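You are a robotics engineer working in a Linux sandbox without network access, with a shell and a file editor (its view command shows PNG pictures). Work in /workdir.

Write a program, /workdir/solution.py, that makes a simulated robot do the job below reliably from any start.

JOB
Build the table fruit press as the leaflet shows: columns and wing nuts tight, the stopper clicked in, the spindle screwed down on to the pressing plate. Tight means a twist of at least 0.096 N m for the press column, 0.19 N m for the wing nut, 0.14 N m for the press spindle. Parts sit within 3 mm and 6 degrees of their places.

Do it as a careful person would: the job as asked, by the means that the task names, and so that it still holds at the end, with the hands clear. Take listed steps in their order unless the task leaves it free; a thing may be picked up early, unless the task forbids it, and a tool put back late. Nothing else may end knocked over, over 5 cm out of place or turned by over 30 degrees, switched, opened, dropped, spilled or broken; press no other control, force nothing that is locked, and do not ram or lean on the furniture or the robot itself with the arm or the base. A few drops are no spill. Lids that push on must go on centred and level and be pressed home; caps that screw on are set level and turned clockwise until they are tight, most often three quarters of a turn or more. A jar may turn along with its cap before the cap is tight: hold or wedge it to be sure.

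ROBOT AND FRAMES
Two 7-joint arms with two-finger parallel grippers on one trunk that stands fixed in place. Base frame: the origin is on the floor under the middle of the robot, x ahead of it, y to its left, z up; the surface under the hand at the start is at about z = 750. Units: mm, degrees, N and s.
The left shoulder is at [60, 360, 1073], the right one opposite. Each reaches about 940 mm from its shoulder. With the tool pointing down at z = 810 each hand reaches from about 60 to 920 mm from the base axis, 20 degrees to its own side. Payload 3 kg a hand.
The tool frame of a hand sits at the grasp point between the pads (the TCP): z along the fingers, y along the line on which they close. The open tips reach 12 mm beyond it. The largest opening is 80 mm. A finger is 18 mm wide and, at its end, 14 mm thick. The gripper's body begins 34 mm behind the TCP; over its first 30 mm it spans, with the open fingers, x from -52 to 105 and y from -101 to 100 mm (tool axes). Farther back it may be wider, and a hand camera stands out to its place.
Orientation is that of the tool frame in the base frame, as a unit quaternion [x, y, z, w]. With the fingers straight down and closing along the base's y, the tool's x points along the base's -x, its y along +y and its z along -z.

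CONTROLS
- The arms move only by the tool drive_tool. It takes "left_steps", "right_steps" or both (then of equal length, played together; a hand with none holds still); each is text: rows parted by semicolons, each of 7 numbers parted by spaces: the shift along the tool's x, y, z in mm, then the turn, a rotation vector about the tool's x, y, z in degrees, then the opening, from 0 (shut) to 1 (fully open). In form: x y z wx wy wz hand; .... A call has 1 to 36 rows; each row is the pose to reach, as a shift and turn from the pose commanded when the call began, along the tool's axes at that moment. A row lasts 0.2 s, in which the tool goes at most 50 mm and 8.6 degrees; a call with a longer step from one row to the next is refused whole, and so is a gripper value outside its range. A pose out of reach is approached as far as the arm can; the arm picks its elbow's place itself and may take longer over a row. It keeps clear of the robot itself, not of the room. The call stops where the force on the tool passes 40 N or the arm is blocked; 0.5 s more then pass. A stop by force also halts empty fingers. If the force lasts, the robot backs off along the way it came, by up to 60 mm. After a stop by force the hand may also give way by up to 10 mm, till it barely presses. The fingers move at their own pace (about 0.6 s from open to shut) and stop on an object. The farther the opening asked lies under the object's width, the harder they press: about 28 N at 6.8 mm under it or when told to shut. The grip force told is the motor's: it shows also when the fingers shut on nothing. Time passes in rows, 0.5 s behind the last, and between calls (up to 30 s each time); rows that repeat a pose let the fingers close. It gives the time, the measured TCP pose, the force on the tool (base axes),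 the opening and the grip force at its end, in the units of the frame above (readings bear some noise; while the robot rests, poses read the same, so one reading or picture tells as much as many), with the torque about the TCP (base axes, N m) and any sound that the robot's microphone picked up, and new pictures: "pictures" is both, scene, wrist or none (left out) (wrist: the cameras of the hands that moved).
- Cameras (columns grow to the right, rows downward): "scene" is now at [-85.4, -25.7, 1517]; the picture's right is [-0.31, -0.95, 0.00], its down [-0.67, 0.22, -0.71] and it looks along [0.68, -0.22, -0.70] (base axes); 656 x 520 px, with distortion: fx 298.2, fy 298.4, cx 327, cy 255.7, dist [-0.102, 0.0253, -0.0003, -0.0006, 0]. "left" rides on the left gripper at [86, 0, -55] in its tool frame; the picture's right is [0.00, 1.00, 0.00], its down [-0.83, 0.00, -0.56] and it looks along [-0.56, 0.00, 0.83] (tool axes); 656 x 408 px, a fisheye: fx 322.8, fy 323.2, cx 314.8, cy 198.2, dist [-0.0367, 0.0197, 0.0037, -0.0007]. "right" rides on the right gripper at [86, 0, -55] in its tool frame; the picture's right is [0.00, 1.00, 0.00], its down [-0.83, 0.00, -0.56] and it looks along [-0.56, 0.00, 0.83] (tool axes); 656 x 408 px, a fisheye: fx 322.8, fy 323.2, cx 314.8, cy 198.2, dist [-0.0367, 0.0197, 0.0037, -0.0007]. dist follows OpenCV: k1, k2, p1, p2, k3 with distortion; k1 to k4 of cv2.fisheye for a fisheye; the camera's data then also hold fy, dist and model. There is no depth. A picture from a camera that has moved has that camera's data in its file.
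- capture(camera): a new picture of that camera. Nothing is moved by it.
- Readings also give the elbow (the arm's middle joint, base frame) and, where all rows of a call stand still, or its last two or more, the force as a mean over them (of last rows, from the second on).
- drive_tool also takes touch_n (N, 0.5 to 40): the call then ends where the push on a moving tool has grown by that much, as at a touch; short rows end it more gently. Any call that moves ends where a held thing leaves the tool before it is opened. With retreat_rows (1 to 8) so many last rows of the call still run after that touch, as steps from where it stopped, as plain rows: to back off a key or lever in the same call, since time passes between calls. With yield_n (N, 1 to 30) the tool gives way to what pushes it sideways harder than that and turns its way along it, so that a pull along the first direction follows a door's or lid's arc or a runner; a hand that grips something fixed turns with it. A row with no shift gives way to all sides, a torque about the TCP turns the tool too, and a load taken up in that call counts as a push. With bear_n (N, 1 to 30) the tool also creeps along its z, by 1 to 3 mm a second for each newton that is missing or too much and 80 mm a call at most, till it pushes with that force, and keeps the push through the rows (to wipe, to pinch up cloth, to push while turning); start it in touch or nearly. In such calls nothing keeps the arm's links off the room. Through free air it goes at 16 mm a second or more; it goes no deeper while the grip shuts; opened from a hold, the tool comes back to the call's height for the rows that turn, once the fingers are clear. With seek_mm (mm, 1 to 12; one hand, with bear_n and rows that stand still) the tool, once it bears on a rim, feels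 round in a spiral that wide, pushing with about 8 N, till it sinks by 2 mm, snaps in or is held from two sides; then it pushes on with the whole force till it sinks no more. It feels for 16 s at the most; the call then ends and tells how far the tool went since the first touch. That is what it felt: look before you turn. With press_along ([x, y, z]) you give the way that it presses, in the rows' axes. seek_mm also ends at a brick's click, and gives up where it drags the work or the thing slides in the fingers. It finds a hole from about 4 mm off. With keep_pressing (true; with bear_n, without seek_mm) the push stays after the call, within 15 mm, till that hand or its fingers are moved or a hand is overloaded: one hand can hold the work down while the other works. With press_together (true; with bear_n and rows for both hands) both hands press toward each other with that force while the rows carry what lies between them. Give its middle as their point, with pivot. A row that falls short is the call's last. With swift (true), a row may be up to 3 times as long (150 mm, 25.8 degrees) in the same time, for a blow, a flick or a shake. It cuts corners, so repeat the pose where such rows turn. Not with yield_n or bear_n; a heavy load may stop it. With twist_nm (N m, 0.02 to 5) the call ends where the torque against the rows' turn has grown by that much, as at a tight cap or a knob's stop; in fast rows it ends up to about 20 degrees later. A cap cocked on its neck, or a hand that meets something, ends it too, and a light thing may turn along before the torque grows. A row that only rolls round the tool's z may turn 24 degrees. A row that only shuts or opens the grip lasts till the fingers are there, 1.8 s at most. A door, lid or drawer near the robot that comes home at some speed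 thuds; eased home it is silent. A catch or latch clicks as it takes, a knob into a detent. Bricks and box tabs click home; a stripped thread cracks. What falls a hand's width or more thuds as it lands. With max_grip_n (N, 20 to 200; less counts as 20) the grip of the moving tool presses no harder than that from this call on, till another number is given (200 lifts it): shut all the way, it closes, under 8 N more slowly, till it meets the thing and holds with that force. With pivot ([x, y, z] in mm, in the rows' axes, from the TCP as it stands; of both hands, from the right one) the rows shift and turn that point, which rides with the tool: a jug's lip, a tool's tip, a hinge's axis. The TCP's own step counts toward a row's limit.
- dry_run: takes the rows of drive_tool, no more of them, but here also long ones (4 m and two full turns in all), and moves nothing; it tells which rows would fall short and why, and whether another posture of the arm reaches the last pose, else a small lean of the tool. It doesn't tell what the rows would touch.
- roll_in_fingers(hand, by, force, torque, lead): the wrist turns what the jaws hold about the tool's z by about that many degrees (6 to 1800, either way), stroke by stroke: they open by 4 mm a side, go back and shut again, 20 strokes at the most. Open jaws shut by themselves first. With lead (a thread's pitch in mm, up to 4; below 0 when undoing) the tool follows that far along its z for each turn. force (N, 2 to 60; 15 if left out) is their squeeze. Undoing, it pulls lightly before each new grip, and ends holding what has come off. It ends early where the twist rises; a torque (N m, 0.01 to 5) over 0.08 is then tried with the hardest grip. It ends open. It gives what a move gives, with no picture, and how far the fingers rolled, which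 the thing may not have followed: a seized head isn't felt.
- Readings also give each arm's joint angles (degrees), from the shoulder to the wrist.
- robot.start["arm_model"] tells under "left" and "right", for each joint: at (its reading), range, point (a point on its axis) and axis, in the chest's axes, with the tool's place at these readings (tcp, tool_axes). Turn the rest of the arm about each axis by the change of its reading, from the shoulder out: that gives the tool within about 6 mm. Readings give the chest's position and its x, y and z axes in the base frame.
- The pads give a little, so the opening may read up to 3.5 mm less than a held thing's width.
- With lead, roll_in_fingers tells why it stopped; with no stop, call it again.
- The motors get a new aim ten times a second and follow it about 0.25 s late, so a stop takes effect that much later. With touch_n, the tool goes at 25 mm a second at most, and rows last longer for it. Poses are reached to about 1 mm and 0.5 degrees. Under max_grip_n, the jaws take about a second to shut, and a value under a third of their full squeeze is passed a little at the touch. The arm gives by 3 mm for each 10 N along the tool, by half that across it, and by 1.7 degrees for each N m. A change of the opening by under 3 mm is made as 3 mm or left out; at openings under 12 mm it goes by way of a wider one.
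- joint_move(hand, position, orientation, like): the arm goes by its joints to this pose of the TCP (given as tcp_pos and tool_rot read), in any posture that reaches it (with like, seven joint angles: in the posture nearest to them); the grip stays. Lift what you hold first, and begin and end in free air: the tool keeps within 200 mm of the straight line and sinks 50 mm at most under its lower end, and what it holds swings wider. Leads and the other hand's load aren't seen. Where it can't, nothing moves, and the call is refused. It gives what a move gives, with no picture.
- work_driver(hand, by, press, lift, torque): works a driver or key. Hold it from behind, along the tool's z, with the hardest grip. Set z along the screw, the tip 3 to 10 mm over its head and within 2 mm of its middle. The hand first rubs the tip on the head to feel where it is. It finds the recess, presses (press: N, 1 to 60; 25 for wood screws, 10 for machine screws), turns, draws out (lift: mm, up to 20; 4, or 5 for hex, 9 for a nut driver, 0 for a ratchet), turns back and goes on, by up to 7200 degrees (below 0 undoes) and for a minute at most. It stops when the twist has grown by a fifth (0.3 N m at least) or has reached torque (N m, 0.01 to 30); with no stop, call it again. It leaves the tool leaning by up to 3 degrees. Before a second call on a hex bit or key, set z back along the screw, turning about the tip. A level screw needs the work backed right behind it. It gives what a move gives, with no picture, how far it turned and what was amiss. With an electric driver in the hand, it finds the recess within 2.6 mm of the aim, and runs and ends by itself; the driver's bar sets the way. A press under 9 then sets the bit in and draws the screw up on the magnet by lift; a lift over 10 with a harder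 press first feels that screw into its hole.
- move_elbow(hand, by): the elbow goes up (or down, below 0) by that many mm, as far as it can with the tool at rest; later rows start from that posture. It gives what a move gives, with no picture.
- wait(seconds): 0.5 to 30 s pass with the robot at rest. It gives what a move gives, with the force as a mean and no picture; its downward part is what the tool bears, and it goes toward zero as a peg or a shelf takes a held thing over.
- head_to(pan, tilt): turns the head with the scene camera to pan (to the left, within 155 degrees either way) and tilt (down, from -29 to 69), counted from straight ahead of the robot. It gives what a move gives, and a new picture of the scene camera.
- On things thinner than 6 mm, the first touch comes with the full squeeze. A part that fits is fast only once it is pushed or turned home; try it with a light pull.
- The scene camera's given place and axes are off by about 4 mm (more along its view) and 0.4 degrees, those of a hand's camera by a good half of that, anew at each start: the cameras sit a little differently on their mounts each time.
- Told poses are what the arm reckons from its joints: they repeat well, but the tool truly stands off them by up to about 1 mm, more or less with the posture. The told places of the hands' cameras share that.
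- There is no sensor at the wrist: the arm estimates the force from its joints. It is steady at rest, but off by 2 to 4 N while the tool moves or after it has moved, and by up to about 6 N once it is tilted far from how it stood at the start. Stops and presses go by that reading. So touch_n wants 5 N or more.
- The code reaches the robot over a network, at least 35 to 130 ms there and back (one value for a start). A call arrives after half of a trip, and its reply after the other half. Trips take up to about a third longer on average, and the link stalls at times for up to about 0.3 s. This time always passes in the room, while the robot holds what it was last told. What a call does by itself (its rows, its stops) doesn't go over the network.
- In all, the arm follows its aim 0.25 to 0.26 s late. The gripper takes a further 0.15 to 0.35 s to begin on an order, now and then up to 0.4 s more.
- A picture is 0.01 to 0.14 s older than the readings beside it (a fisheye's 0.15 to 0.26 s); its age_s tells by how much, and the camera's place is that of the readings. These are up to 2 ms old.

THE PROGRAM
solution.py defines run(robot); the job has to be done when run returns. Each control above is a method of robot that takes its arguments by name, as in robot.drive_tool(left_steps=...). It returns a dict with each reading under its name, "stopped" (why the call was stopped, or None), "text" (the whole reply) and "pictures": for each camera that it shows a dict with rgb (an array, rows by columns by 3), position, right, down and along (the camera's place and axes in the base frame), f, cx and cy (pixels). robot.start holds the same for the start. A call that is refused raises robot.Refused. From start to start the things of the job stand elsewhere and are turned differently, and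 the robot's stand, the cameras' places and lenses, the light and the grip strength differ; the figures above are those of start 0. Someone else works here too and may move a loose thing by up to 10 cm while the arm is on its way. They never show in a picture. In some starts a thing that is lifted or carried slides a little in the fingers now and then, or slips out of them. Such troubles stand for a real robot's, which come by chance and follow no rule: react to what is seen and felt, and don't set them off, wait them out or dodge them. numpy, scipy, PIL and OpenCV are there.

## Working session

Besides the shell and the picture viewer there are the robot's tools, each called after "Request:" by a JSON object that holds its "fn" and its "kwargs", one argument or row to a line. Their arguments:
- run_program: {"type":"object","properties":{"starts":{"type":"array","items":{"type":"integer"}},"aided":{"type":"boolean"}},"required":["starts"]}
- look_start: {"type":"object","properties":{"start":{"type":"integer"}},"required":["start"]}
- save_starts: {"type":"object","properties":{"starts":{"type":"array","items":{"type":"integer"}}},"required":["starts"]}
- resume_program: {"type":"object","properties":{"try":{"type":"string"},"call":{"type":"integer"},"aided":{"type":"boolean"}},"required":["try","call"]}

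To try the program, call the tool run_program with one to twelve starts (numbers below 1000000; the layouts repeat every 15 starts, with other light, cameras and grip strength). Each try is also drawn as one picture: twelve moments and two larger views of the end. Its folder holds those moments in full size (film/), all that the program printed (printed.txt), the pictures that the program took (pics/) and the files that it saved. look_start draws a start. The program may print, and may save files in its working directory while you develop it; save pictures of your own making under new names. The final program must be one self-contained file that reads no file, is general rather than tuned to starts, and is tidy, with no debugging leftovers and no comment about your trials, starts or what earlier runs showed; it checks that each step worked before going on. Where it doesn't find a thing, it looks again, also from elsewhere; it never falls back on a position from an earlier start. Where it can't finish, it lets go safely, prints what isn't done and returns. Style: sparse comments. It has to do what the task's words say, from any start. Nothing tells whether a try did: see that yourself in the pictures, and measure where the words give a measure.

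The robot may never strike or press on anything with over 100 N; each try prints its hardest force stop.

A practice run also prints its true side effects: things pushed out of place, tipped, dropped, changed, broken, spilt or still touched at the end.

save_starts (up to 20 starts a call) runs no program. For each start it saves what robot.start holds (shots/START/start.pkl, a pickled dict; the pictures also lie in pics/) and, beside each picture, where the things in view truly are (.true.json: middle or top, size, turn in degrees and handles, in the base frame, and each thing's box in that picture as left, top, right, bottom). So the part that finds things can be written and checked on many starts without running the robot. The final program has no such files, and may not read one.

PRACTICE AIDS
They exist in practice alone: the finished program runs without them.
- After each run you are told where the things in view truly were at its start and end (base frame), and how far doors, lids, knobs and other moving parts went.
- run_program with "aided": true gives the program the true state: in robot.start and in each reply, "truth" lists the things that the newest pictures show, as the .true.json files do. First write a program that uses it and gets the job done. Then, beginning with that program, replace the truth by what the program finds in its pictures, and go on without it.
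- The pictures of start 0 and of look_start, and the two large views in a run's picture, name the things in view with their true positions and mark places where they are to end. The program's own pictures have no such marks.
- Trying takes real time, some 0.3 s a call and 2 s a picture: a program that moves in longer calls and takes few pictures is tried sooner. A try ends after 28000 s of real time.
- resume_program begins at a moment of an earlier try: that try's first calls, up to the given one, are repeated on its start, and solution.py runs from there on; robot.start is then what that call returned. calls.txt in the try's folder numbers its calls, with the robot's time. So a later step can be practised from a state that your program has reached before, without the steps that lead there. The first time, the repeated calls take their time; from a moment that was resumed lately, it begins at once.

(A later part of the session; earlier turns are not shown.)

```bash
cd /workdir; sed -n 1,700p src/50_job.py
```

```text
# ---------------------------------------------------------------- the job

SURVEY = {'right': [(170, -20), (130, -190), (130, -360), (20, -470), (-90, -350), (-90, -190), (-130, -20)],
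          'left': [(-50, 280), (-100, 150), (130, 130), (130, 330), (-50, 300)]}
PECKS = [(0, 0), (0, 1.3), (0, -1.3), (1.2, 0), (-1.2, 0), (1.2, 1.5), (-1.2, 1.5), (-1.2, -1.5), (1.2, -1.5),
         (0, 2.8), (0, -2.8)]
SPIRAL = [0.56 * np.sqrt(k) * heading(137.5 * k)[:2] for k in range(20)]


class Job:
    def __init__(self, robot):
        self.robot = robot
        self.right, self.left = self.arms = Arm(robot, 'right'), Arm(robot, 'left')
        self.base = self.board = self.leaflet = None
        self.fixed, self.parts = [], []

    def things(self, *but):
        return [thing for thing in self.fixed + self.parts if thing.pose is not None and thing not in but]

    # Moving and looking

    def park(self, arm):
        if norm((arm.pose - arm.home)[:3, 3]) > 30:
            self.go(arm, arm.home, arm.opening)

    def go(self, arm, goal, opening):
        """Goes up, across and down, as high as the things on the way ask for."""
        points = np.r_[tips(max(opening, arm.opening, arm.gap)), BODY][::2]
        if arm.load:
            points = np.r_[points, carry(arm.hold, arm.load.shape.points[::3])]
        pace, relief = (45, 15) if arm.load else (70, 19), Relief(self.things())
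        for unwound in (False, True):
            if unwound:
                arm.unwind()
            up, over = overpass(arm, arm.aim, goal, relief, points)
            if not arm.can_pass([up, over, goal]):
                continue
            rising = arm.steps(arm.aim, [up, up], *pace) if up[2, 3] > arm.aim[2, 3] + 2 else []
            poses = arm.steps(up, [over, over, goal] if over[2, 3] > goal[2, 3] + 2 else [goal], *pace) + [goal] * 2
            if arm.drive(rising + poses, [arm.opening] * len(rising) + [opening] * len(poses), swift=True):
                miss = inverse(arm.aim) @ arm.pose
                arm.aim = arm.aim @ nudge(0.5 * np.r_[miss[:3, 3], rotvec(miss[:3, :3])])
                return
            if arm.stopped:
                break
        arm.shunned.append(goal)
        raise Trouble('the %s arm did not get there' % arm.side)

    def travel(self, arm, goal, opening):
        self.park(self.left if arm is self.right else self.right)
        self.go(arm, goal, opening)

    def look(self, target, count=1, distance=200, arms=None, earlier=()):
        """Views of a point from several sides."""
        views, relief = [], Relief(self.things())
        for _ in range(count):
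            choices = [(*viewpoint(arm, target, distance, relief, [*earlier, *views]), arm) for arm in arms or self.arms]
            cost, pose, arm = min(choices, key=lambda one: one[0] + norm((one[1] - one[2].pose)[:3, 3]) / 300)
            if np.isfinite(cost):
                self.travel(arm, pose, 80)
                views.append(arm.view())
        return views

    def survey(self, arm, earlier=()):
        views = []
        for x, y in SURVEY[arm.side]:
            target = carry(self.board.pose, (x, y, 8))
            near = [view for view in [*earlier, *views] if norm(view.project(target) - view.centre) < 60]
            views += self.look(target, 1, 250, [arm], near)
        return views

    # Finding things

    def lay_out(self, board):
        """Puts down what the kit has at set places on its board."""
        self.board = Thing(BOARD, board)
        self.fixed = [self.base, self.board, self.leaflet, Thing(LABEL, board), Thing(TABLE, board @ frame((-174, 0, -12)))]
        homes = {'column': PINS[:2], 'slat': SLOTS[::-1], 'bar': [RISERS], 'nut': [None] * 2}
        self.parts = [Part(kind, None if home is None else board @ home)
                      for kind in KINDS.values() for home in homes.get(kind.name, [None])]

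    def find_bench(self):
        picture = self.robot.start['pictures']['scene']
        for pan in (-10, -35, 15, None):
            scene = View(picture)
            at, score = red_disc(scene, 795)
            if score > 0.5:
                break
            if pan is None:
                raise Trouble('the base of the press is not in sight')
            for arm in self.arms:
                self.park(arm)
            picture = self.robot.head_to(pan=pan, tilt=45)['pictures']['scene']
        self.base, self.leaflet = Thing(BASE, frame((*at[:2], 762))), Thing(LEAFLET, None)
        self.lay_out(self.base.pose)
        scene.explain(self.things())
        turns = [spun(self.base.pose @ frame((265, 0, -12)), Z, a) for a in range(-24, 25, 3)]
        pose = slide(LEAFLET, turns, grid(np.arange(-70, 71, 10), np.arange(-400, 401, 10)), [scene], 8)
        self.leaflet.pose = fit(LEAFLET, pose, [scene], [], (20, 20, 0.1, 0.1, 0.1, 5), pose, (8, 6, 4, 3))

    def measure_base(self):
        """Finds the base and the mounting error of the right hand's camera together."""
        views = []
        for _ in range(3):
            views += self.look(carry(self.base.pose, 30 * Z), 4, 235, [self.right], views)
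            find_fingers(views)
            for view in views:
                view.explain([])
            turns = [spun(self.base.pose, Z, a) for a in range(-8, 9, 4)]
            pose = slide(BASE, turns, grid(*[np.arange(-40, 41, 4)] * 2), views, 4)
            spread = (10, 10, 8, 0.01, 0.01, 5)
            pose = fit(BASE, pose, views, [], spread, pose, (8, 6, 4), None, 500)
            pose = fit(BASE, pose, views, [], spread, pose, (4, 3, 3, 2, 2), LENS_SPREAD, 500)
            if agreement(BASE, pose, views, []) > 0.2:
                self.base, self.right.lens = Thing(BASE, pose), inverse(views[0].told) @ views[0].pose
                self.lay_out(pose)
                return views
        raise Trouble('the base of the press is not clear to see')

    def take_stock(self):
        self.find_bench()
        views = self.measure_base() + self.survey(self.right)
        board = self.board.pose
        self.lay_out(fit(BOARD, board, views, self.things(self.board), (1.5, 1.5, 0.01, 0.01, 0.01, 1), board, most=800))
        lefts = self.survey(self.left)
        find_fingers(lefts)
        fit(BOARD, self.board.pose, lefts, self.things(self.board), (0.5, 0.5, 0.5, 0.01, 0.01, 0.1), self.board.pose,
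            (6, 4, 3, 2, 2), LENS_SPREAD, 800)
        self.left.lens = inverse(lefts[0].told) @ lefts[0].pose
        views += lefts
        self.leaflet.pose = fit(LEAFLET, self.leaflet.pose, views, self.things(self.leaflet), (10, 10, 0.1, 0.1, 0.1, 3),
                                self.leaflet.pose, (10, 8, 6, 4, 3))
        for name in ('hoop', 'plate', 'spindle', 'nut', 'stopper'):
            for part in self.of_kind(name):
                score, pose = locate(part.kind, views, self.things())
                part.pose = pose if score > 0.6 * part.kind.least else None
                if score < part.kind.least + 0.03:
                    self.attempt(self.find, part)

    def of_kind(self, name):
        return [part for part in self.parts if part.kind.name == name]

    def find(self, part):
        """Looks closely at a part where it is thought to be, and else searches the table for it."""
        kind, earlier = part.kind, []
        near = part.last_seen if part.pose is None else part.middle
        part.in_stand = False
        for search in range(3):
            if search or near is None:
                earlier += self.survey(self.right, earlier) + self.survey(self.left, earlier)
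                pose = locate(kind, earlier[-12:], self.things(part))[1]
                near = None if pose is None else carry(pose, kind.shape.middle)
            for count in (2, 3) * (near is not None):
                part.views = self.look(near, count)
                hints = part.hints + [part.pose] * (part.pose is not None)
                score, pose = locate(kind, part.views, self.things(part), near, 160, hints, count > 2)
                if score > 0.6 * kind.least:
                    way, near = norm(carry(pose, kind.shape.middle) - near), carry(pose, kind.shape.middle)
                    part.pose, part.last_seen = pose, near
                    if score > kind.least * (1 - 0.15 * search) and way < 30:
                        part.hints, part.seat = [], self.seat_under(part)
                        return
            part.pose = None
        raise Trouble('it is not to be found')

    def seat_under(self, part):
        """The free seat in which a part stands, if any."""
        goals = places(part.kind, self.base, part.kind.seats, self.things(part))
        return next((goal for goal in goals if norm((self.base.pose @ goal.local - part.pose)[:2, 3]) < 3
                     and abs(rotvec((inverse(self.base.pose @ goal.local) @ part.pose)[:3, :3])[2]) < 9
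                     and self.sits(part, goal, False)), None)

    def sits(self, part, goal, home):
        """Whether a part's pose is that of its seat: right home, or else on the way there."""
        seat, kind = self.base.pose @ goal.local, part.kind
        height, lean = (part.pose - seat)[2, 3] + kind.travel, norm(between(part.pose[:3, 2], seat[:3, 2]))
        turned = 0 if kind.rounded or kind.thread else wrap(bearing(part.pose[:3, 0]) - bearing(seat[:3, 0]), 180)
        slack = 0 if home else kind.travel + 1 + 3 * (kind.shape is STOPPER)
        return (-3.5 < height < 2.2 + slack and lean < (4.5 if home or not slack > 1 else 12) and abs(turned) < 5
                and norm((part.pose - seat)[:2, 3]) < (2.5 if home else 4))

    def inspect(self, part, views):
        """Sets the pose of a part that was put in its seat to what the views show; tells whether they show it."""
        seat, kind = self.base.pose @ part.seat.local, part.kind
        pose = frame((*seat[:2, 3], part.pose[2, 3]), turn(Z, bearing(part.pose[:3, 0])))
        rivals = [pose] + [spun(pose, heading(a), lean) for lean in (5, 10, 18) for a in range(0, 360, 45)]
        if not kind.rounded:
            rivals += [spun(pose, Z, a) for a in (range(-90, 90, 5) if kind.thread else range(-20, 21, 4))]
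        rises, others = np.outer(np.arange(-6, part.seat.depth + 8, 1.5), Z), self.things(part)
        for view in views:
            view.explain(others)
        fits = [fit(part.shape, start, views, others, (0.5, 0.5, 2, 1.5, 1.5, 3), frame(pose[:3, 3]), (5, 3, 2, 2))
                for start in (pose, slide(part.shape, rivals, rises, views, 0.8))]
        score, found = best_of((agreement(part.shape, one, views, others) - price, one) for one, price in zip(fits, (0, 0.06)))
        seen = score > 0.5 * kind.least and (found - seat)[2, 3] > -3 - kind.travel
        part.pose = found if seen else pose
        return seen

    # Carrying parts

    def plan(self, part, later=None, **options):
        """The next leg for a part, one that the arm is known to get through."""
        for _ in range(5):
            now = self.things(part)
            leg = route(self.arms, part, self.base, self.board, now, later or now, **options)
            if not leg:
                return None
            self.park(self.left if leg.arm is self.right else self.right)
            ends = [leg.source @ leg.grasp.pose, leg.goal.host.pose @ leg.goal.local @ leg.grasp.pose]
            ways = [[leg.arm.in_reach(at_height(end, 980)), end] for end in ends]
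            if leg.arm.can_pass(ways[0] + ways[0][:1] + ways[1]):
                return leg
            leg.arm.shunned.append(ends[leg.arm.can_pass(ways[0])])
        return None

    def pick(self, part, leg):
        arm, grasp = leg.arm, leg.grasp
        taking = inverse(part.pose) @ leg.source @ grasp.pose
        self.travel(arm, part.pose @ taking @ BACK, grasp.opening)
        view, others = arm.view(), self.things(part)
        spread = (1.5, 1.5, 0.01, 1.5, 1.5, 2) if part.in_stand else (2, 2, 0.01, 0.01, 0.01, 4)
        pose = fit(part.shape, part.pose, [view] + part.views, others, spread, frame(part.pose[:3, 3]), (6, 4, 3, 2))
        if not view.still_shows(Thing(part.shape, pose), others) and norm(part.middle - part.doubted) > 4:
            part.doubted = part.middle
            raise Trouble('it is no longer where it was')
        part.pose, tool = pose, pose @ taking
        self.lower_round(arm, tool, grasp)
        arm.fingers(0)
        if not -4 < arm.gap - grasp.width < 2.5:
            arm.shunned.append(tool)
            arm.fingers(grasp.opening)
            raise Trouble('the fingers did not shut on it')
        slip = inverse(arm.pose) @ tool
        arm.hold = nudge(np.r_[slip[:3, 3] * [1, 0, 1], rotvec(slip[:3, :3]) * Y]) @ inverse(grasp.pose)
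        arm.load, arm.grasp, arm.first_hold = part, grasp, arm.hold
        part.pose, part.hints, part.views = None, [pose], []
        part.in_stand, part.fast, part.proof = False, False, 0
        arm.shift(24 * Z, step=12)

    def lower_round(self, arm, tool, grasp):
        """Brings the open fingers to a pose; for a low grip, down to just over the ground."""
        arm.move(tool @ frame(-24 * Z))
        if arm.feel((tool - arm.pose)[:3, 3], 7):
            if norm((tool - arm.pose)[:3, 3]) > 2.5:
                arm.shunned.append(tool)
                raise Trouble('the fingers met something')
            arm.shift(0.7 * Z)
        elif grasp.short and Relief(self.fixed).rise(carry(tool, tips(grasp.opening))) > -3.5:
            arm.shift((0.7 if arm.feel(-7 * Z, step=2.5) else 7) * Z)

    def see_load(self, arm, goal, price):
        """Looks whether the part has slid in the fingers, and where its goal is; tells how much that changed."""
        view, host, shape = arm.view(), goal.host, arm.load.shape
        before = (host.pose @ goal.local - arm.pose @ arm.hold)[:3, 3]
        pose = slid(shape, arm.pose @ arm.first_hold, arm.pose @ frame(3 * Z), view, price)
        arm.hold = inverse(arm.pose) @ pose
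        if goal.depth:
            host.pose = fit(host.shape, host.first_pose, [view], self.things(host) + [Thing(shape, pose)],
                            (1.5, 1.5, 0.01, 0.01, 0.01, 0.7), host.pose, (6, 4, 3, 2), most=600)
        return norm((host.pose @ goal.local - pose)[:3, 3] - before)

    @staticmethod
    def above(arm, goal, height, aside=(0, 0)):
        """The tool pose that holds the part this high over its goal."""
        return moved(goal.host.pose @ goal.local @ frame((*aside, 0)), height * Z) @ inverse(arm.hold)

    @staticmethod
    def left_to_go(arm, goal):
        return (arm.pose @ arm.hold - goal.host.pose @ goal.local)[2, 3]

    def enter(self, arm, goal):
        """Lowers the part into its goal, feeling for the way in; tells whether it went in."""
        kind = arm.load.kind
        if not goal.depth:
            arm.move(self.above(arm, goal, 6))
            return arm.feel(-22 * Z)
        pecks = {STOPPER: SPIRAL, SLAT: PECKS}.get(kind.shape)
        height, sill, rim = goal.depth + 3, min(0.6 * goal.depth, goal.depth - 3.5), 0
        for aside in pecks or PECKS[:1] * 2:
            arm.align(self.above(arm, goal, height, aside), arm.hold[:3, 3])
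            touched = arm.feel(-(height + 6) * Z, step=3 if kind.shape is STOPPER else 4.5)
            if touched and not pecks and sill < self.left_to_go(arm, goal) < goal.depth + 6:
                rim = self.left_to_go(arm, goal)
                arm.bear(8, seek_mm=3)
            left = self.left_to_go(arm, goal)
            if left < -3 or left > goal.depth + 10:
                break
            if touched and left < sill + 2 * (left < rim - 3):
                if kind.shape is STOPPER and goal.host is self.base:
                    arm.feel(-8 * Z, 20, 3)
                elif left > 1.5:
                    arm.feel(-(left + 4) * Z, 10)
                return True
            rim = max(rim, left)
            height = 2.5 + (max(left, goal.depth) if kind.shape is STOPPER else left)
        return False

    def put(self, arm, goal):
        cloud = carry(goal.host.pose @ goal.local, arm.load.shape.points)
        low = goal.depth + 10
        high = max(low, Relief(self.things()).rise(cloud, 9) + 10)
        self.travel(arm, self.above(arm, goal, high), 0)
        for price in (0.09, 0.04, 0.02):
            for _ in range(3):
                change = self.see_load(arm, goal, price)
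                if change < 2.5 and self.left_to_go(arm, goal) < low + 15:
                    break
                if change > 2.5:
                    arm.move(self.above(arm, goal, max(low, self.left_to_go(arm, goal))), rest=2)
                else:
                    arm.move(self.above(arm, goal, self.left_to_go(arm, goal)))
                    if not arm.move(self.above(arm, goal, low), rest=2):
                        raise Trouble('it caught on the way down')
            if self.enter(arm, goal):
                return
            arm.shift(max(4, low - self.left_to_go(arm, goal)) * Z, rest=2)
        raise Trouble('it does not go in')

    def let_go(self, arm, goal=None):
        part = arm.load
        part.pose = goal.host.pose @ goal.local if goal and goal.depth else arm.pose @ arm.hold
        part.in_stand = bool(goal and goal.depth and goal.host is self.board)
        arm.load = None
        arm.fingers(arm.grasp.opening)
        self.back_off(arm)

    @staticmethod
    def back_off(arm):
        arm.move(arm.in_reach(arm.aim @ BACK), rest=2)
        arm.raise_elbow()

    def transfer(self, part, leg):
        arm, goal = leg.arm, leg.goal
        self.pick(part, leg)
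        part.hints.append(goal.host.pose @ goal.local)
        self.put(arm, goal)
        part.hints = []
        if goal.host is self.base:
            part.seat = goal
            if part.kind.thread:
                return self.screw(arm, part)
        self.let_go(arm, goal)

    # Fastening

    def screw(self, arm, part, turned=0):
        """Turns a part that sits on its thread, stroke by stroke, till it is tight.

        The wrist reads twists roughly, so what they exceed a loose part's by is summed up as `proof`.
        """
        thread, seat = part.kind.thread, self.base.pose @ part.seat.local
        grip = seat[:3, 3] + (part.kind.grips[0].point[2] + 3.3) * Z
        arm.load, part.pose = None, arm.pose @ arm.hold
        if tilt(arm.aim @ frame(rot=DOWN)) > 1.5 or norm((arm.pose[:3, 3] - grip)[:2]) > 1.5:
            arm.fingers(thread.opening)
            arm.move(upright(grip - thread.sunk(turned) * Z, arm.split(arm.aim)[6]))
        for _ in range(45):
            before = arm.posture(arm.aim)[2]
            room = before + thread.stroke / 2
            if room < 25:
                self.wind_back(arm, part, grip - thread.sunk(turned) * Z)
                continue
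            late = part.proof > 0 or turned + room > thread.degrees - 330
            angle = 10 if part.proof and not part.kind.rounded else room - 7 * late
            twists = self.stroke(arm, angle, thread.sunk(turned + angle) - thread.sunk(turned), late)
            turned += before - arm.posture(arm.aim)[2]
            missed = arm.gap < part.kind.grips[0].width - 3
            arm.fingers(thread.opening)
            part.pose = frame(seat[:3, 3] - thread.sunk(turned) * Z, turn(Z, bearing((arm.pose @ arm.hold)[:3, 0])))
            if twists and not missed:
                part.proof = max(0, part.proof + np.mean(twists) - arm.twist - thread.twist)
            part.fast = part.proof > 0.2
            if part.fast or missed or turned > thread.degrees + 1100:
                break
        self.back_off(arm)
        if not part.fast:
            raise Trouble('it does not get tight')

    @staticmethod
    def stroke(arm, angle, sink, late):
        """Grips and turns. Late in the thread, or after a stop, a slow bit follows, and the twists read are given."""
        poses = [arm.aim] * (3 if arm.opening else 0) + arm.rolled(arm.aim, angle, sink, 15 if late else 23.5)
        free = arm.drive(poses, [0] * len(poses), 8, swift=True, twist_nm=0.45)
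        if not free and not any(word in arm.stopped for word in ('torque', 'twist')):
            raise Trouble('the hand was stopped while it turned')
        if free and not late:
            return []
        twists = [arm.twist] if free and angle > 40 else []
        arm.drive(arm.rolled(arm.aim, 7, 0, 2.5), [0] * 3, 8, twist_nm=0.8)
        return twists + [arm.twist]

    @staticmethod
    def wind_back(arm, part, grip):
        thread = part.kind.thread
        if not arm.opening:
            arm.fingers(thread.opening)
        back = thread.stroke / 2 - arm.posture(arm.aim)[2] if part.kind.rounded else thread.stroke
        poses = arm.rolled(arm.aim, -back, 0, 23.5)
        end = upright(grip, arm.split(poses[-1])[6])
        poses = [moved(pose, thread.lift * Z) for pose in [arm.aim] * 2 + poses + [end]] if thread.lift else poses[:-1]
        if not arm.drive(poses + [end], [thread.opening] * (len(poses) + 1), swift=True):
            raise Trouble('the hand was stopped while it went back')

    def reach_for(self, part, at, yaws, opening):
        """Brings the best placed hand down to a point on a part that is in its seat."""
        relief = Relief(self.things(part))
        tools = np.array([upright(at, yaw) for yaw in yaws])
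        checks = [(tips(opening), 2, 1, np.inf), (BODY, 9, 5, np.inf)]
        costs = np.array([charge(strain(arm, tools, relief, 35), tools, relief, checks)
                          + abs(arm.posture(tools)[2] - arm.posture(arm.aim)[2]) / 400
                          + norm(arm.pose[:3, 3] - at) / 300 for arm in self.arms])
        if not np.isfinite(costs.min()):
            raise Trouble('no hand gets at it')
        side, yaw = np.unravel_index(costs.argmin(), costs.shape)
        arm, tool = self.arms[side], tools[yaw]
        self.travel(arm, tool @ frame(-22 * Z), opening)
        return arm, tool

    def screw_on(self, part):
        """Takes up a part again that is on its thread but not yet tight."""
        seat = self.base.pose @ part.seat.local
        at = np.r_[seat[:2, 3], part.pose[2, 3] + part.kind.grips[0].point[2] + 3.3]
        yaws = bearing(part.pose[:3, 0]) + np.arange(0, 360, 15 if part.kind.rounded else 180)
        arm, tool = self.reach_for(part, at, yaws, part.kind.thread.opening)
        if arm.feel((tool - arm.pose)[:3, 3], 7):
            raise Trouble('the fingers met something')
        arm.hold = inverse(arm.pose) @ part.pose
        self.screw(arm, part, part.kind.thread.degrees * np.clip((seat - part.pose)[2, 3] / part.kind.thread.travel, 0, 1))

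    def click_in(self, part):
        """Presses on the stopper with the shut fingers, harder and harder, till it clicks."""
        top = carry(self.base.pose @ part.seat.local, 38.4 * Z)
        arm, tool = self.reach_for(part, top + 12 * Z, range(0, 360, 15), 0)
        arm.feel((tool - arm.pose)[:3, 3] - 6 * Z, 7)
        for newtons in (14, 22, 30):
            if not arm.clicked:
                arm.bear(newtons)
        if not arm.clicked:
            arm.shift(-6 * Z, step=1)
        arm.aim = arm.pose
        self.back_off(arm)
        arm.fingers(60)
        part.proof += 1
        part.fast = arm.clicked or part.proof > 2
        if not part.fast:
            part.seat = None
            raise Trouble('no click was heard')

    # Seeing it through

    def advance(self, part):
        """Does the next thing that a part needs."""
        if not part.seat and not part.in_stand:
            self.find(part)
        if not part.seat:
            for arm in self.arms:
                arm.clicked = False
            leg = self.plan(part)
            self.transfer(part, leg) if leg else self.clear_round(part)
        while part.seat and not part.done:
            part.fast |= part.shape is STOPPER and any(arm.clicked for arm in self.arms)
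            ready = part.fast or not (part.kind.thread or part.shape is STOPPER)
            if self.confirm(part, ready):
                part.done = ready
                if not ready:
                    self.screw_on(part) if part.kind.thread else self.click_in(part)
                continue
            part.fast, part.proof = False, 0
            if not self.sits(part, part.seat, False) or not part.kind.thread:
                part.seat = None
            raise Trouble('it does not sit right')

    def confirm(self, part, home):
        """Whether a part sits in its seat, as seen from where the hand is or, in doubt, from two more sides."""
        arm = min(self.arms, key=lambda one: norm(one.pose[:3, 3] - part.middle))
        views, pose = [arm.view()], part.pose
        if self.inspect(part, views) and self.sits(part, part.seat, home):
            return True
        part.pose = pose
        views += self.look(part.middle, 2, 170, earlier=views)
        return self.inspect(part, views) and self.sits(part, part.seat, home)

    def clear_round(self, part):
        """Moves away a loose part that keeps the hands from this one."""
        loose = [other for other in self.parts if other is not part and other.pose is not None and not other.seat]
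        for other in sorted(loose, key=lambda one: norm(one.middle - part.middle) - one.shape.radius)[:4]:
            rest = self.things(part, other)
            if route(self.arms, part, self.base, self.board, rest, rest):
                return self.set_aside(other, avoid=[(part.middle, 115)])
        raise Trouble('no hand gets at it')

    def set_aside(self, part, **options):
        if not part.in_stand:
            self.find(part)
        leg = self.plan(part, direct=False, **options)
        if not leg:
            raise Trouble('the %s can not be moved' % part.kind.name)
        self.transfer(part, leg)

    def make_room(self):
        """Lays parts down elsewhere that no hand would get at once the press has grown."""
        built = []
        for part in self.parts:
            if part.pose is not None and part.shape not in (COLUMN, SLAT):
                later = self.fixed + built + [one for one in self.parts[len(built) + 1:] if one.pose is not None]
                for _ in range(3):
                    leg = route(self.arms, part, self.base, self.board, later, later)
                    if not built or leg and leg.cost < 25:
                        break
                    self.attempt(self.set_aside, part, later=later)
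                    if part.pose is None:
                        break
            seats = places(part.kind, self.base, part.kind.seats, built)
            built.append(Thing(part.shape, self.base.pose @ seats[0].local))

    def attempt(self, step, part, **options):
        """Tries a step; after trouble the hands are left empty and clear."""
        try:
            step(part, **options)
        except Exception as trouble:
            print('%s: %s' % (part.kind.name, trouble))
            part.in_stand = False
            for arm in self.arms:
                self.free_hand(arm)

    def free_hand(self, arm):
        for put_away in (self.lay_down, self.lower_here):
            part = arm.load
            try:
                if part:
                    arm.check_load()
                    put_away(arm)
            except Dropped:
                part.last_seen, arm.load = carry(arm.pose @ arm.hold, part.shape.middle), None
                part.last_seen[2] = min(part.last_seen[2], Relief(self.things()).height(part.last_seen, 5) + 15)
            except Exception as trouble:
                print('%s, while laying it down: %s' % (part.kind.name, trouble))
        if arm.pose[2, 3] < 1050:
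            arm.aim = arm.pose
            arm.fingers(min(80, arm.gap + 14) if arm.opening == 0 else arm.opening)
            self.back_off(arm)

    def lower_here(self, arm):
        arm.aim = arm.pose
        arm.feel(-max(1, 3 - Relief(self.fixed).rise(carry(arm.pose @ arm.hold, arm.load.shape.points))) * Z)
        self.let_go(arm)

    def lay_down(self, arm):
        """Puts what a hand holds where it can be taken up again."""
        kind, things = arm.load.kind, self.things()
        relief, down = Relief(things), downward(arm.load.hints[0])
        goals = stands(kind, self.board, things)
        for rest, _ in kind.rests:
            rest = nearest_rest(kind, rest, down)
            goals += [goal._replace(cost=goal.cost + 3) for goal in spots(kind, rest, self.board, relief, arm.pose[:3, 3])]
        poses = np.array([goal.host.pose @ goal.local for goal in goals])
        costs = prices(arm, [arm.grasp], poses, True, relief, 30)[0] + [goal.cost for goal in goals]
        if not np.isfinite(costs.min()):
            raise Trouble('there is no room for it')
        goal = goals[costs.argmin()]
        self.put(arm, goal)
        self.let_go(arm, goal)

    def mount(self, part):
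        for _ in range(12):
            self.attempt(self.advance, part)
            if part.done:
                return
        raise Trouble('the %s could not be mounted' % part.kind.name)

    def review(self):
        """A last look at the whole press."""
        views = self.look(carry(self.base.pose, 110 * Z), 4, 230)
        for part in self.parts:
            seen = self.inspect(part, views)
            part.done = not seen or self.sits(part, part.seat, False)


def run(robot):
    job = Job(robot)
    try:
        job.take_stock()
        job.make_room()
        for part in job.parts:
            job.mount(part)
        job.review()
    except Exception as trouble:
        print('Stopped:', trouble)
    for arm in job.arms:
        try:
            job.park(arm)
        except (Trouble, robot.Refused) as trouble:
            print('Not parked:', trouble)
    undone = [part.kind.name for part in job.parts if not part.done] if job.parts else list(KINDS)
    print('Not done: ' + ', '.join(undone) if undone else 'The press is built.')
```

```bash
cd /workdir; cat src/10_motion.py; cat src/35_world.py
```

```text
"""Builds the table fruit press in the order of its leaflet."""
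import collections
import functools
import itertools

import cv2
import numpy as np
from scipy.ndimage import gaussian_filter1d
from scipy.spatial.transform import Rotation

X, Y, Z = np.eye(3)
DOWN = np.diag([-1.0, 1.0, -1.0])
norm, inverse = np.linalg.norm, np.linalg.inv


class Trouble(Exception):
    """A step went wrong and may be tried again after a new look."""


class Dropped(Trouble):
    """The part left the fingers."""


# ---------------------------------------------------------------- geometry

def turn(axis, degrees):
    return Rotation.from_rotvec(np.multiply(axis, degrees), degrees=True).as_matrix()


def rotvec(matrix):
    return Rotation.from_matrix(matrix).as_rotvec(degrees=True)


def dot(a, b):
    return (a * b).sum(-1)


def unit(vectors):
    return vectors / np.maximum(norm(vectors, axis=-1, keepdims=True), 1e-9)


def best_of(scored):
    return max(scored, key=lambda one: one[0])


def frame(at=(0, 0, 0), rot=np.eye(3)):
    pose = np.eye(4)
    pose[:3, :3], pose[:3, 3] = rot, at
    return pose


def carry(pose, points):
    """Points given in a pose's frame, or in that of each of many poses."""
    if pose.ndim > 2:
        return points @ pose[:, :3, :3].transpose(0, 2, 1) + pose[:, None, :3, 3]
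    return np.asarray(points, float) @ pose[:3, :3].T + pose[:3, 3]


def nudge(change):
    return frame(change[:3], turn(change[3:], 1))


def spun(pose, axis, degrees, about=(0, 0, 0)):
    """A pose turned about a line that is given in its own frame."""
    return pose @ frame(about, turn(axis, degrees)) @ frame(np.negative(about))


def moved(pose, shift):
    return frame(pose[:3, 3] + shift, pose[:3, :3])


def at_height(pose, z):
    return moved(pose, (z - pose[2, 3]) * Z)


def heading(degrees):
    return turn(Z, degrees)[:, 0]


def bearing(vector):
    return np.degrees(np.arctan2(vector[1], vector[0]))


def wrap(degrees, period=360):
    return (degrees + period / 2) % period - period / 2


def between(a, b):
    """The shortest rotation from direction a to direction b, as a rotation vector."""
    axis = np.cross(a, b)
    return axis * np.degrees(np.arctan2(norm(axis), np.dot(a, b))) / max(norm(axis), 1e-12)


def tilt(pose):
    return norm(between(pose[:3, 2], Z))


def downward(pose):
    return -pose[2, :3]


def upright(at, yaw):
    return frame(at, turn(Z, yaw) @ DOWN)


# ---------------------------------------------------------------- arms

class Arm:
    """One arm. Rows count from the commanded pose, so that pose is tracked as `aim`.

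    `load` is the part in the fingers, `hold` its pose in the tool's frame, `lens` the camera's mounting error.
    `shunned` are tool poses that went wrong.
    """

    def __init__(self, robot, side):
        self.robot, self.side = robot, side
        model = robot.start['arm_model'][side]
        self.shoulder = np.add(model['point'][0], robot.start['chest position'])
        self.mid_roll = np.sign(model['axis'][6][2]) * np.mean(model['range'][6])
        self.home = upright((380, np.copysign(540, self.shoulder[1]), 1100), 0)
        self.load = self.hold = self.first_hold = self.grasp = None
        self.lens, self.clicked, self.shunned = np.eye(4), False, []
        self.read(robot.start)
        self.aim, self.opening = self.pose, self.gap

    def read(self, reply):
        side = self.side
        self.pose = frame(reply[side + '_tcp_pos'], Rotation.from_quat(reply[side + '_tool_rot']).as_matrix())
        self.gap = reply[side + '_finger_gap']
        self.swivel, self.twist = reply[side + '_joint angles'][2], reply[side + '_ft_torque'][2]
        self.stopped = reply['stopped'] or ''
        self.clicked |= any(sound in str(reply.get('heard')) for sound in ('snap', 'click'))

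    def view(self):
        return View(self.robot.capture(camera=self.side)['pictures'][self.side], self.lens, self.gap)

    def posture(self, poses):
        """With the elbow up: the wrist's distance, its outward bend, its roll from the middle, and points in the arm."""
        x, y, z, at = np.moveaxis(poses[..., :3, :], -1, 0)
        hub = at - 207 * z - self.shoulder
        wrist = hub - 88 * unit(hub - dot(hub, z)[..., None] * z)
        far, out = norm(wrist, axis=-1), unit(wrist * [1, 1, 0])

        def sloping(angle):
            return out * np.cos(angle)[..., None] + Z * np.sin(angle)[..., None]

        slope = np.arctan2(wrist[..., 2], dot(wrist, out))
        slope -= np.arccos(np.clip((far ** 2 + 393 ** 2 - 327 ** 2) / (786 * far), -1, 1))
        bend = np.degrees(np.arcsin(np.clip(dot(z, sloping(slope + np.radians(78))), -1, 1)))
        forearm = sloping(np.maximum(slope - np.radians(12), np.arctan2(z[..., 2], dot(z, out)) + np.radians(15)))
        roll = wrap(np.degrees(np.arctan2(-dot(forearm, y), -dot(forearm, x))) - self.mid_roll)
        left = unit(np.cross(forearm, z))
        wrist = hub - 88 * np.cross(z, left)
        points = [hub + 77 * z + 60 * y, hub + 77 * z - 60 * y, hub, wrist, wrist + 95 * left - 18 * Z,
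                  wrist - 110 * forearm + 60 * left, wrist - 110 * sloping(slope), wrist - 220 * sloping(slope)]
        return far, bend, roll, np.stack(points, -2) + self.shoulder

    def in_reach(self, pose):
        return moved(pose, 1.1 * max(0, self.posture(pose)[0] - 713) * unit((self.shoulder - pose[:3, 3]) * [1, 1, 0]))

    def split(self, pose):
        """Place, lean and yaw of a pose, the yaw wound as the wrist has to wind it."""
        lean = between(-Z, pose[:3, 2])
        yaw = bearing(-(turn(lean, 1).T @ pose[:3, 0]))
        wound = bearing(pose[:3, 3] - self.shoulder) + self.mid_roll + self.posture(pose)[2]
        return np.r_[pose[:3, 3], lean, wound + wrap(yaw - wound)]

    def steps(self, start, goals, step, degrees):
        poses, old = [], self.split(start)
        for goal in goals:
            new = self.split(goal)
            change = new - old
            count = max(1, int(np.ceil(max(norm(change[:3]) / step, norm(change[3:]) / degrees) - 1e-6)))
            states = [old + change * k / count for k in range(1, count + 1)]
            poses += [frame(state[:3], turn(state[3:6], 1) @ turn(Z, state[6]) @ DOWN) for state in states]
            old = new
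        return poses

    def rows(self, poses, openings):
        lines, spin = [], np.zeros(3)
        for pose, opening in zip(poses, openings):
            step = inverse(self.aim) @ pose
            short = rotvec(step[:3, :3])
            spin = min(short, short * (1 - 360 / max(norm(short), 1e-9)), key=lambda v: norm(v - spin))
            lines.append(' '.join('%.3f' % v for v in (*step[:3, 3], *spin, np.clip(opening / 80, 0, 1))))
        return {self.side + '_steps': ';'.join(lines)}

    def can_pass(self, goals):
        poses = self.steps(self.aim, goals, 150, 25)
        poses = poses if len(poses) <= 36 else self.steps(self.aim, goals, 300, 50)
        try:
            return 'fall short' not in self.robot.dry_run(**self.rows(poses, [self.opening] * len(poses)))['text']
        except self.robot.Refused:
            return True

    def check_load(self):
        if self.load and self.opening == 0 and ('left the tool' in self.stopped or self.gap < 0.4 * self.grasp.width):
            raise Dropped('it left the fingers')

    def drive(self, poses, openings, slack=4, **options):
        """Plays rows; tells whether the last one was reached."""
        if len(poses) > 36:
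            return all(self.drive(poses[rows], openings[rows], slack, **options) for rows in (np.s_[:30], np.s_[30:]))
        self.read(self.robot.drive_tool(**self.rows(poses, openings), **options))
        self.opening = openings[-1]
        miss = inverse(poses[-1]) @ self.pose
        reached = not self.stopped and max(norm(miss[:3, 3]), norm(rotvec(miss[:3, :3]))) < slack
        if 'on the row' in self.stopped and 'touch_n' in options:
            start, way = self.aim[:3, 3], unit(poses[-1][:3, 3] - self.aim[:3, 3])
            self.aim = moved(self.aim, way * dot(self.pose[:3, 3] - start, way))
        else:
            self.aim = poses[-1] if reached else self.pose
        self.check_load()
        return reached

    def move(self, goal, step=20, rest=0, **options):
        poses = self.steps(self.aim, [goal], step, 7) + [goal] * rest
        return self.drive(poses, [self.opening] * len(poses), **options)

    def shift(self, by, **options):
        return self.move(moved(self.aim, by), **options)

    def feel(self, by, newtons=6, step=4.5):
        """A guarded straight move; tells whether it touched."""
        return not self.shift(by, step=step, touch_n=newtons)

    def align(self, goal, point=(0, 0, 0)):
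        """Goes to a pose, and on by what a point that rides with the tool then lacks."""
        self.move(goal, step=15)
        miss = carry(goal, point) - carry(self.pose, point)
        if norm(miss[:2]) > 0.8:
            self.shift(miss * [1, 1, 0])

    def fingers(self, opening):
        self.drive([self.aim] * 2, [opening] * 2)

    def bear(self, newtons, **options):
        along = [float(v) for v in self.aim[:3, :3].T @ -Z]
        still = self.rows([self.aim] * 4, [self.opening] * 4)
        self.read(self.robot.drive_tool(**still, bear_n=newtons, press_along=along, **options))
        self.aim = self.pose if self.stopped else at_height(self.aim, self.pose[2, 3] - 0.3 * newtons)
        self.check_load()

    def rolled(self, start, degrees, sink, rate):
        """Rows that turn about the tool's own axis, clockwise from above when it points down."""
        count = int(np.ceil(abs(degrees) / rate))
        return [start @ frame(Z * sink * k / count, turn(Z, degrees * k / count)) for k in range(1, count + 1)]

    def raise_elbow(self):
        if abs(self.swivel) > 45 and self.pose[2, 2] < -0.98:
            self.read(self.robot.move_elbow(hand=self.side, by=300))
            self.aim = self.pose

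    def unwind(self):
        """Goes home by the joints, into the posture of the start: the way out of a wound-up wrist."""
        self.move(self.in_reach(at_height(self.aim, max(self.aim[2, 3], 1080))), step=40)
        self.read(self.robot.joint_move(hand=self.side, position=self.home[:3, 3].tolist(), orientation=[0, 1, 0, 0],
                                        like=self.robot.start[self.side + '_joint angles']))
        self.aim = self.pose
        self.check_load()


# ---------------------------------------------------------------- the kit

class Grip:
    """Where the middle of the pads meets a part. With no `axis` they may close from any side of it.

    A `rough` grip serves only to lay the part down elsewhere; a `level` one closes level however the part is rolled.
    """

    def __init__(self, point, axis, width, cost=0.0, rough=False, level=False):
        self.point, self.axis, self.width = np.array(point, float), axis, width
        self.cost, self.rough, self.level = cost, rough, level


class Thread:
    """How far a part sinks and turns till it is tight, the twist that it may read while loose, and the fingers' way back."""

    def __init__(self, travel, degrees, twist, stroke, opening, lift=0):
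        self.travel, self.degrees, self.twist = travel, degrees, twist
        self.stroke, self.opening, self.lift = stroke, opening, lift

    def sunk(self, turned):
        return self.travel * min(1, turned / self.degrees)


class Kind:
    """A kind of part.

    `rests` are the ways in which it can lie, each with the turn after which it looks the same. `seats` are its
    places on the base and `stands` those on the board, each with the depth by which it enters them.
    """

    def __init__(self, name, shape, rests, grips, seats, stands=(), rounded=False, thread=None, least=0.24):
        self.name, self.shape, self.rests, self.grips = name, shape, rests, grips
        self.seats, self.stands, self.rounded, self.thread, self.least = seats, stands, rounded, thread, least
        self.travel = thread.travel if thread else 0


class Part(Thing):
    """A part; its pose is None while it is held or lost. `hints` are poses in which it may have been left."""

    def __init__(self, kind, pose=None):
        super().__init__(kind.shape, pose)
        self.kind, self.in_stand = kind, pose is not None
        self.seat, self.proof, self.fast, self.done = None, 0, False, False
        self.last_seen, self.doubted, self.hints, self.views = None, np.zeros(3), [], []


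LEVEL = np.eye(3)
PINS = [frame((x, y, 0)) for x, y in ((-15, -190), (50, -190), (-90, -270), (-90, -340))]
RISERS = frame((150, 0, 10))
KINDS = {kind.name: kind for kind in (
    Kind('stopper', STOPPER, [(turn(X, 86), 360), (turn(X, 180), 0)],
         [Grip((0, 0, 31.5), None, 17.5), Grip((0, 0, 34), None, 17.5, 0.4), Grip((0, 0, 36), None, 17.5, 1.2),
          Grip((0, 0, 24), None, 17, 1, rough=True), Grip((0, 0, 13), None, 15.4, 1, rough=True),
          Grip((0, 0, 19.2), Z, 38.4, 2, rough=True)],
         seats=[(frame((-71, 0, 18.5)), 5.8)], stands=[(frame((-90, -190, 5.3)), 7)], rounded=True),
    Kind('column', COLUMN, [(LEVEL, 0), (SIDEWAYS, 360)],
         [Grip((0, 0, 94), None, 15.7), Grip((0, 0, 75), None, 15.7, rough=True)],
         seats=[(frame((0, y, 40)), 9.5) for y in (-105, 105)], stands=[(pin, 8) for pin in PINS],
         rounded=True, thread=Thread(4.5, 1100, 0.06, 280, 25), least=0.18),
    Kind('slat', SLAT, [(turn(Y, 90), 180), (SIDEWAYS, 180), (LEVEL, 180)],
         [Grip((0, 0, 78), X, 8.4)] + [Grip((0, 0, z), axis, width, (92 - z) / 20, rough=True)
                                       for z in (76, 66, 44) for axis, width in ((X, 8.4), (Y, 22.6))],
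         seats=[(moved(pocket, 24 * Z), 16) for pocket in POCKETS], stands=[(slot, 13.5) for slot in SLOTS]),
    Kind('hoop', HOOP, [(LEVEL, 180)],
         [Grip((x, 0, 13), Y, 13.6) for x in (-70, 70)]
         + [Grip(53 * heading(a) + 13 * Z, heading(a), 15.5, 2, rough=True) for a in (45, 90, 135, 225, 270, 315)],
         seats=[(frame((0, 0, 93)), 16)], least=0.3),
    Kind('plate', PLATE, [(LEVEL, 0), (turn(X, 107), 360)],
         [Grip((0, 0, 84), None, 27.8), Grip((0, 0, 90), None, 27.8, 0.5), Grip((0, 0, 55), None, 27.8, 1, rough=True)],
         seats=[(frame((0, 0, 24)), 16)], rounded=True, least=0.3),
    Kind('bar', BAR, [(LEVEL, 180), (turn(Y, 90), 360)],
         [Grip((0, 0, 13), X, 30), Grip((0, 25, 9), Z, 18, 2, rough=True)]
         + [Grip((0, y, 13), X, 30, abs(y) / 30, rough=abs(y) > 80) for y in (-100, -72, 72, 100)],
         seats=[(frame((0, 0, 133)), 30)]),
    Kind('nut', NUT, [(LEVEL, 180), (turn(X, 124), 360), (SIDEWAYS, 360)],
         [Grip((0, 0, 10.7), Y, 16.1), Grip((0, 0, 14.5), X, 38.4, 1, rough=True, level=True)]
         + [Grip((x, 0, 17), Y, 3.5, 3, rough=True) for x in (-18.5, 18.5)],
         seats=[(frame((0, y, 157.7)), 5.3) for y in (-105, 105)], thread=Thread(6.7, 2190, 0.2, 180, 45)),
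    Kind('spindle', SPINDLE, [(turn(X, 86), 360)],
         [Grip((0, 0, 72), Y, 19.5)] + [Grip((0, 0, z), None, 11.5, (44 - z) / 9, rough=True) for z in (44, 38, 28, 18)]
         + [Grip((x, 0, 71.7), axis, 9.6, 3, rough=True) for x in (-28, 28) for axis in (Y, Z)],
         seats=[(frame((0, 0, 136)), 19)], stands=[(frame((-15, -305, 2)), 24)],
         thread=Thread(13, 1400, 0.16, 180, 32, 22)))}


# ---------------------------------------------------------------- the table top

@functools.lru_cache(48)
def footprint(shape, pose_bytes):
    """The top of a shape, in tenths of a millimetre, as pieces of a height map."""
    pose, patches = np.frombuffer(pose_bytes).reshape(4, 4), []
    for points, planes in zip(shape.pieces, shape.planes @ inverse(pose)):
        cells = carry(pose, points)[:, :2] - Relief.CORNER
        low = np.clip(cells.min(0) - 5, 0, Relief.SIZE).astype(int)
        high = np.clip(cells.max(0) + 6, 0, Relief.SIZE).astype(int)
        x, y = (np.arange(low[k], high[k], dtype=np.float32) + Relief.CORNER[k] for k in (0, 1))
        top, bottom = np.inf, -np.inf
        for a, b, c, d in np.unique(planes, axis=0).tolist():
            level = -(a * x[:, None] + b * y + d) / (c if abs(c) > 1e-4 else 1e-4)
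            top, bottom = (np.minimum(top, level), bottom) if c > -1e-4 else (top, np.maximum(bottom, level))
        patches.append((np.s_[low[0]:high[0], low[1]:high[1]], np.where(top >= bottom, 10 * top + 0.5, 0).astype(np.int16)))
    return patches


class Relief:
    """A height map of things, which can be read with the things widened or narrowed."""
    CORNER, SIZE = (370, -920), (830, 1640)

    def __init__(self, things):
        self.maps = {0: np.zeros(self.SIZE, np.int16)}
        for thing in things:
            for cells, top in footprint(thing.shape, thing.pose.tobytes()):
                np.maximum(self.maps[0][cells], top, out=self.maps[0][cells])

    def height(self, points, widen=0):
        if widen not in self.maps:
            form = cv2.MORPH_ELLIPSE if abs(widen) < 10 else cv2.MORPH_RECT
            kernel = cv2.getStructuringElement(form, (2 * abs(widen) + 1,) * 2)
            self.maps[widen] = (cv2.dilate if widen > 0 else cv2.erode)(self.maps[0], kernel)
        x, y = (np.clip(points[..., k] - (self.CORNER[k] - 0.5), 0, self.SIZE[k] - 1).astype(np.int32) for k in (0, 1))
        return self.maps[widen].take(x * self.SIZE[1] + y) * np.float32(0.1)

    def rise(self, points, widen=0):
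        """How far the points have to rise to be clear."""
        return (self.height(points, widen) - points[..., 2]).max(-1)


def oddness(views, things, points):
    """How thickly unexplained edges lie about each point of the table, in the views that show it."""
    levels = [np.full(len(points), np.nan)]
    for view in views:
        uv, distance = view.project(points), norm(points - view.eye, axis=1)
        bare = view.cover([thing for thing in things if thing.shape is TABLE], 0) & ~view.hidden
        bare &= ~view.cover([thing for thing in things if isinstance(thing, Part)], 2)
        shown = view.inside(uv, 12) & bare[view.cell(uv)] & (distance < 480)
        dense = cv2.GaussianBlur((view.strange & bare).astype(np.float32), (0, 0), 9)
        levels.append(np.where(shown, np.minimum(dense[view.cell(uv)], 0.1), np.nan))
    count = np.isfinite(levels).sum(0)
    return (np.nansum(np.sqrt(levels), 0) / (count + 0.5)) ** 2


def attitudes(kind, at, ground, odd):
    """How a part may be turned that rests near a point; if `odd`, when it leans on something."""
    if odd:
        return [turn(Z, yaw) @ turn(X, lean) @ turn(Z, roll) for yaw in range(0, 360, 15) for lean in range(18, 163, 18)
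                for roll in range(0, 1 if kind.rounded else 180, 45)]
    radius, leans = kind.shape.radius, [LEVEL]
    around = np.array([heading(a) for a in range(0, 360, 30)])
    slope = np.clip(ground.height(at + 0.8 * radius * around), at[2] - 14, at[2] + 14) @ around
    if norm(slope) > 8:
        leans += [turn(unit(np.cross(slope, Z)), share * np.degrees(12 / radius)) for share in (0.4, 0.8, 1.2)]
    return [lean @ turn(Z, yaw) @ rest for rest, period in kind.rests for lean in leans for yaw in range(0, max(period, 1), 12)]


def guesses(shape, at, rots, views, ground):
    """For each attitude, the likeliest pose near a point with the shape on the ground; the best first."""
    step = 1.2 + shape.radius / 17
    shifts, found = grid(*[step * np.arange(-7, 8)] * 2), []
    for rot in rots:
        pose = frame(at - rot @ shape.middle, rot)
        points = carry(pose, shape.points[::len(shape.points) // 80 + 1])
        rise = ground.rise(points + shifts[:, None], -3)
        scores = sweep(shape, moved(pose, np.median(rise) * Z), shifts + np.outer(rise - np.median(rise), Z), views, 0.7 * step)
        best = scores.argmax()
        found.append((scores[best], moved(pose, shifts[best] + rise[best] * Z)))
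    return sorted(found, key=lambda guess: -guess[0])


def anneal(shape, pose, views, ground):
    """The likeliest pose near this one with the shape on the ground, leaning or not, by a shrinking cloud of tries."""
    chance, scatter = np.random.default_rng(0), np.diag([4.0, 4, 1, 11, 11, 8]) ** 2
    for blur in np.geomspace(2 + shape.radius / 30, 0.5, 16):
        changes, middle = chance.multivariate_normal(np.zeros(6), scatter, 400), carry(pose, shape.middle)
        rise = ground.rise(displaced(carry(pose, shape.points[::len(shape.points) // 250 + 1]), changes, middle), -1)
        changes[:, 2] += rise - np.clip(rise, -2, 1.5)
        best = changes[np.argsort(-sweep(shape, pose, changes, views, blur, 200))[:40]]
        scatter = (scatter + best.T @ best / len(best)) / 2
        pose = frame(middle) @ nudge(best.mean(0)) @ frame(-middle) @ pose
    return pose


def nearest_rest(kind, rest, down):
    """A way to rest, spun about the part's axis to come nearest to how it rests now."""
    return max((rest @ turn(Z, a) for a in range(0, 360, 3 if kind.rounded else 180)), key=lambda rot: -rot[2] @ down)


def rested(kind, pose, ground):
    """The nearest pose in which a part lies on level ground."""
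    down = downward(pose)
    rest = max((nearest_rest(kind, rest, down) for rest, _ in kind.rests), key=lambda rot: -rot[2] @ down)
    pose = spun(pose, between(-rest[2], down), 1, kind.shape.middle)
    return moved(pose, ground.rise(carry(pose, kind.shape.points), -2) * Z)


def settle(kind, pose, views, things, spread, rough=True):
    """Fits a part. Gives the agreement and the pose."""
    shape = kind.shape
    pivot = frame(carry(pose, shape.middle), turn(Z, bearing(pose[:3, 2])))
    if rough:
        pose = fit(shape, pose, views, things, spread, pivot, (7, 5, 4, 3))
        if not kind.rounded and tilt(pose) < 30:
            pose = slide(shape, [spun(pose, Z, a) for a in range(0, 180, 5)], np.zeros((1, 3)), views, 1.2)
    pose = fit(shape, pose, views, things, spread, pivot, (4, 3, 2, 2) if rough else (2, 2))
    taken = any(norm(carry(pose, shape.middle) - thing.middle) < 9 for thing in things if thing.shape is shape)
    return 0 if taken else agreement(shape, pose, views, things), pose


def polish(kind, pose, views, things, ground):
    """Fits a part as lying level and, in doubt, as leaning."""
    shape = kind.shape
    best = settle(kind, rested(kind, pose, ground), views, things, (4, 4, 0.01, 4 if shape is SPINDLE else 0.01, 0.01, 10))
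    if best[0] < kind.least + 0.05 or shape is SPINDLE or np.ptp(ground.height(carry(best[1], shape.points))) > 1:
        for start in (pose, best[1]):
            score, found = settle(kind, anneal(shape, start, views, ground), views, things, (2, 2, 2, 3, 3, 3), False)
            best = best_of([best, (score - (0.01 if shape is SPINDLE else 0.04), found)])
    rise = ground.rise(carry(best[1], shape.points), -2)
    return best[0], moved(best[1], rise * Z) if abs(rise) < 2.5 else best[1]


def locate(kind, views, things, near=None, reach=1000, hints=(), odd=False):
    """How well the views show a part that is not among the things, and in which pose."""
    for view in views:
        view.explain(things)
    shape, best = kind.shape, (0, None)
    ground = Relief([thing for thing in things if not isinstance(thing, Part)])
    for hint in hints:
        sunk = ground.rise(carry(hint, shape.points), -2) > 3
        best = best_of([best, settle(kind, hint, views, things, (1.5, 1.5, 1, 2, 2, 4)) if sunk
                        else polish(kind, hint, views, things, ground)])
    points = grid(np.arange(380, 1150, 5), np.arange(-890, 690, 5))
    points[:, 2] = ground.height(points, 6)
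    points = points[(points[:, 2] > 0) & (Relief([t for t in things if t.shape is LEAFLET]).height(points) == 0)]
    if near is not None:
        points = points[norm((points - near)[:, :2], axis=1) < reach]
    heat = oddness(views, things, points + 8 * Z)
    for peak in range(14):
        if not len(heat) or heat.max() < 0.004 or best[0] > kind.least + 0.09:
            break
        at = points[heat.argmax()]
        for _ in range(3):
            close = norm((points - at)[:, :2], axis=1) < 1.2 * shape.radius
            at = heat[close] ** 2 @ points[close] / (heat[close] ** 2).sum()
        heat[heat.argmax()] = 0
        heat[norm((points - at)[:, :2], axis=1) < 8 + 0.6 * shape.radius] = 0
        at[2] = ground.height(at)
        sharp = sorted((view for view in views if view.shows(at + 8 * Z)), key=lambda view: norm(view.eye - at))[:4]
        for propped in {False, odd and peak < 3}:
            for score, pose in guesses(shape, at, attitudes(kind, at, ground, propped), sharp, ground)[:3]:
                if score > 0.5 * kind.least and best[0] < kind.least + 0.15:
                    best = best_of([best, polish(kind, pose, sharp, things, ground)])
    return best
```

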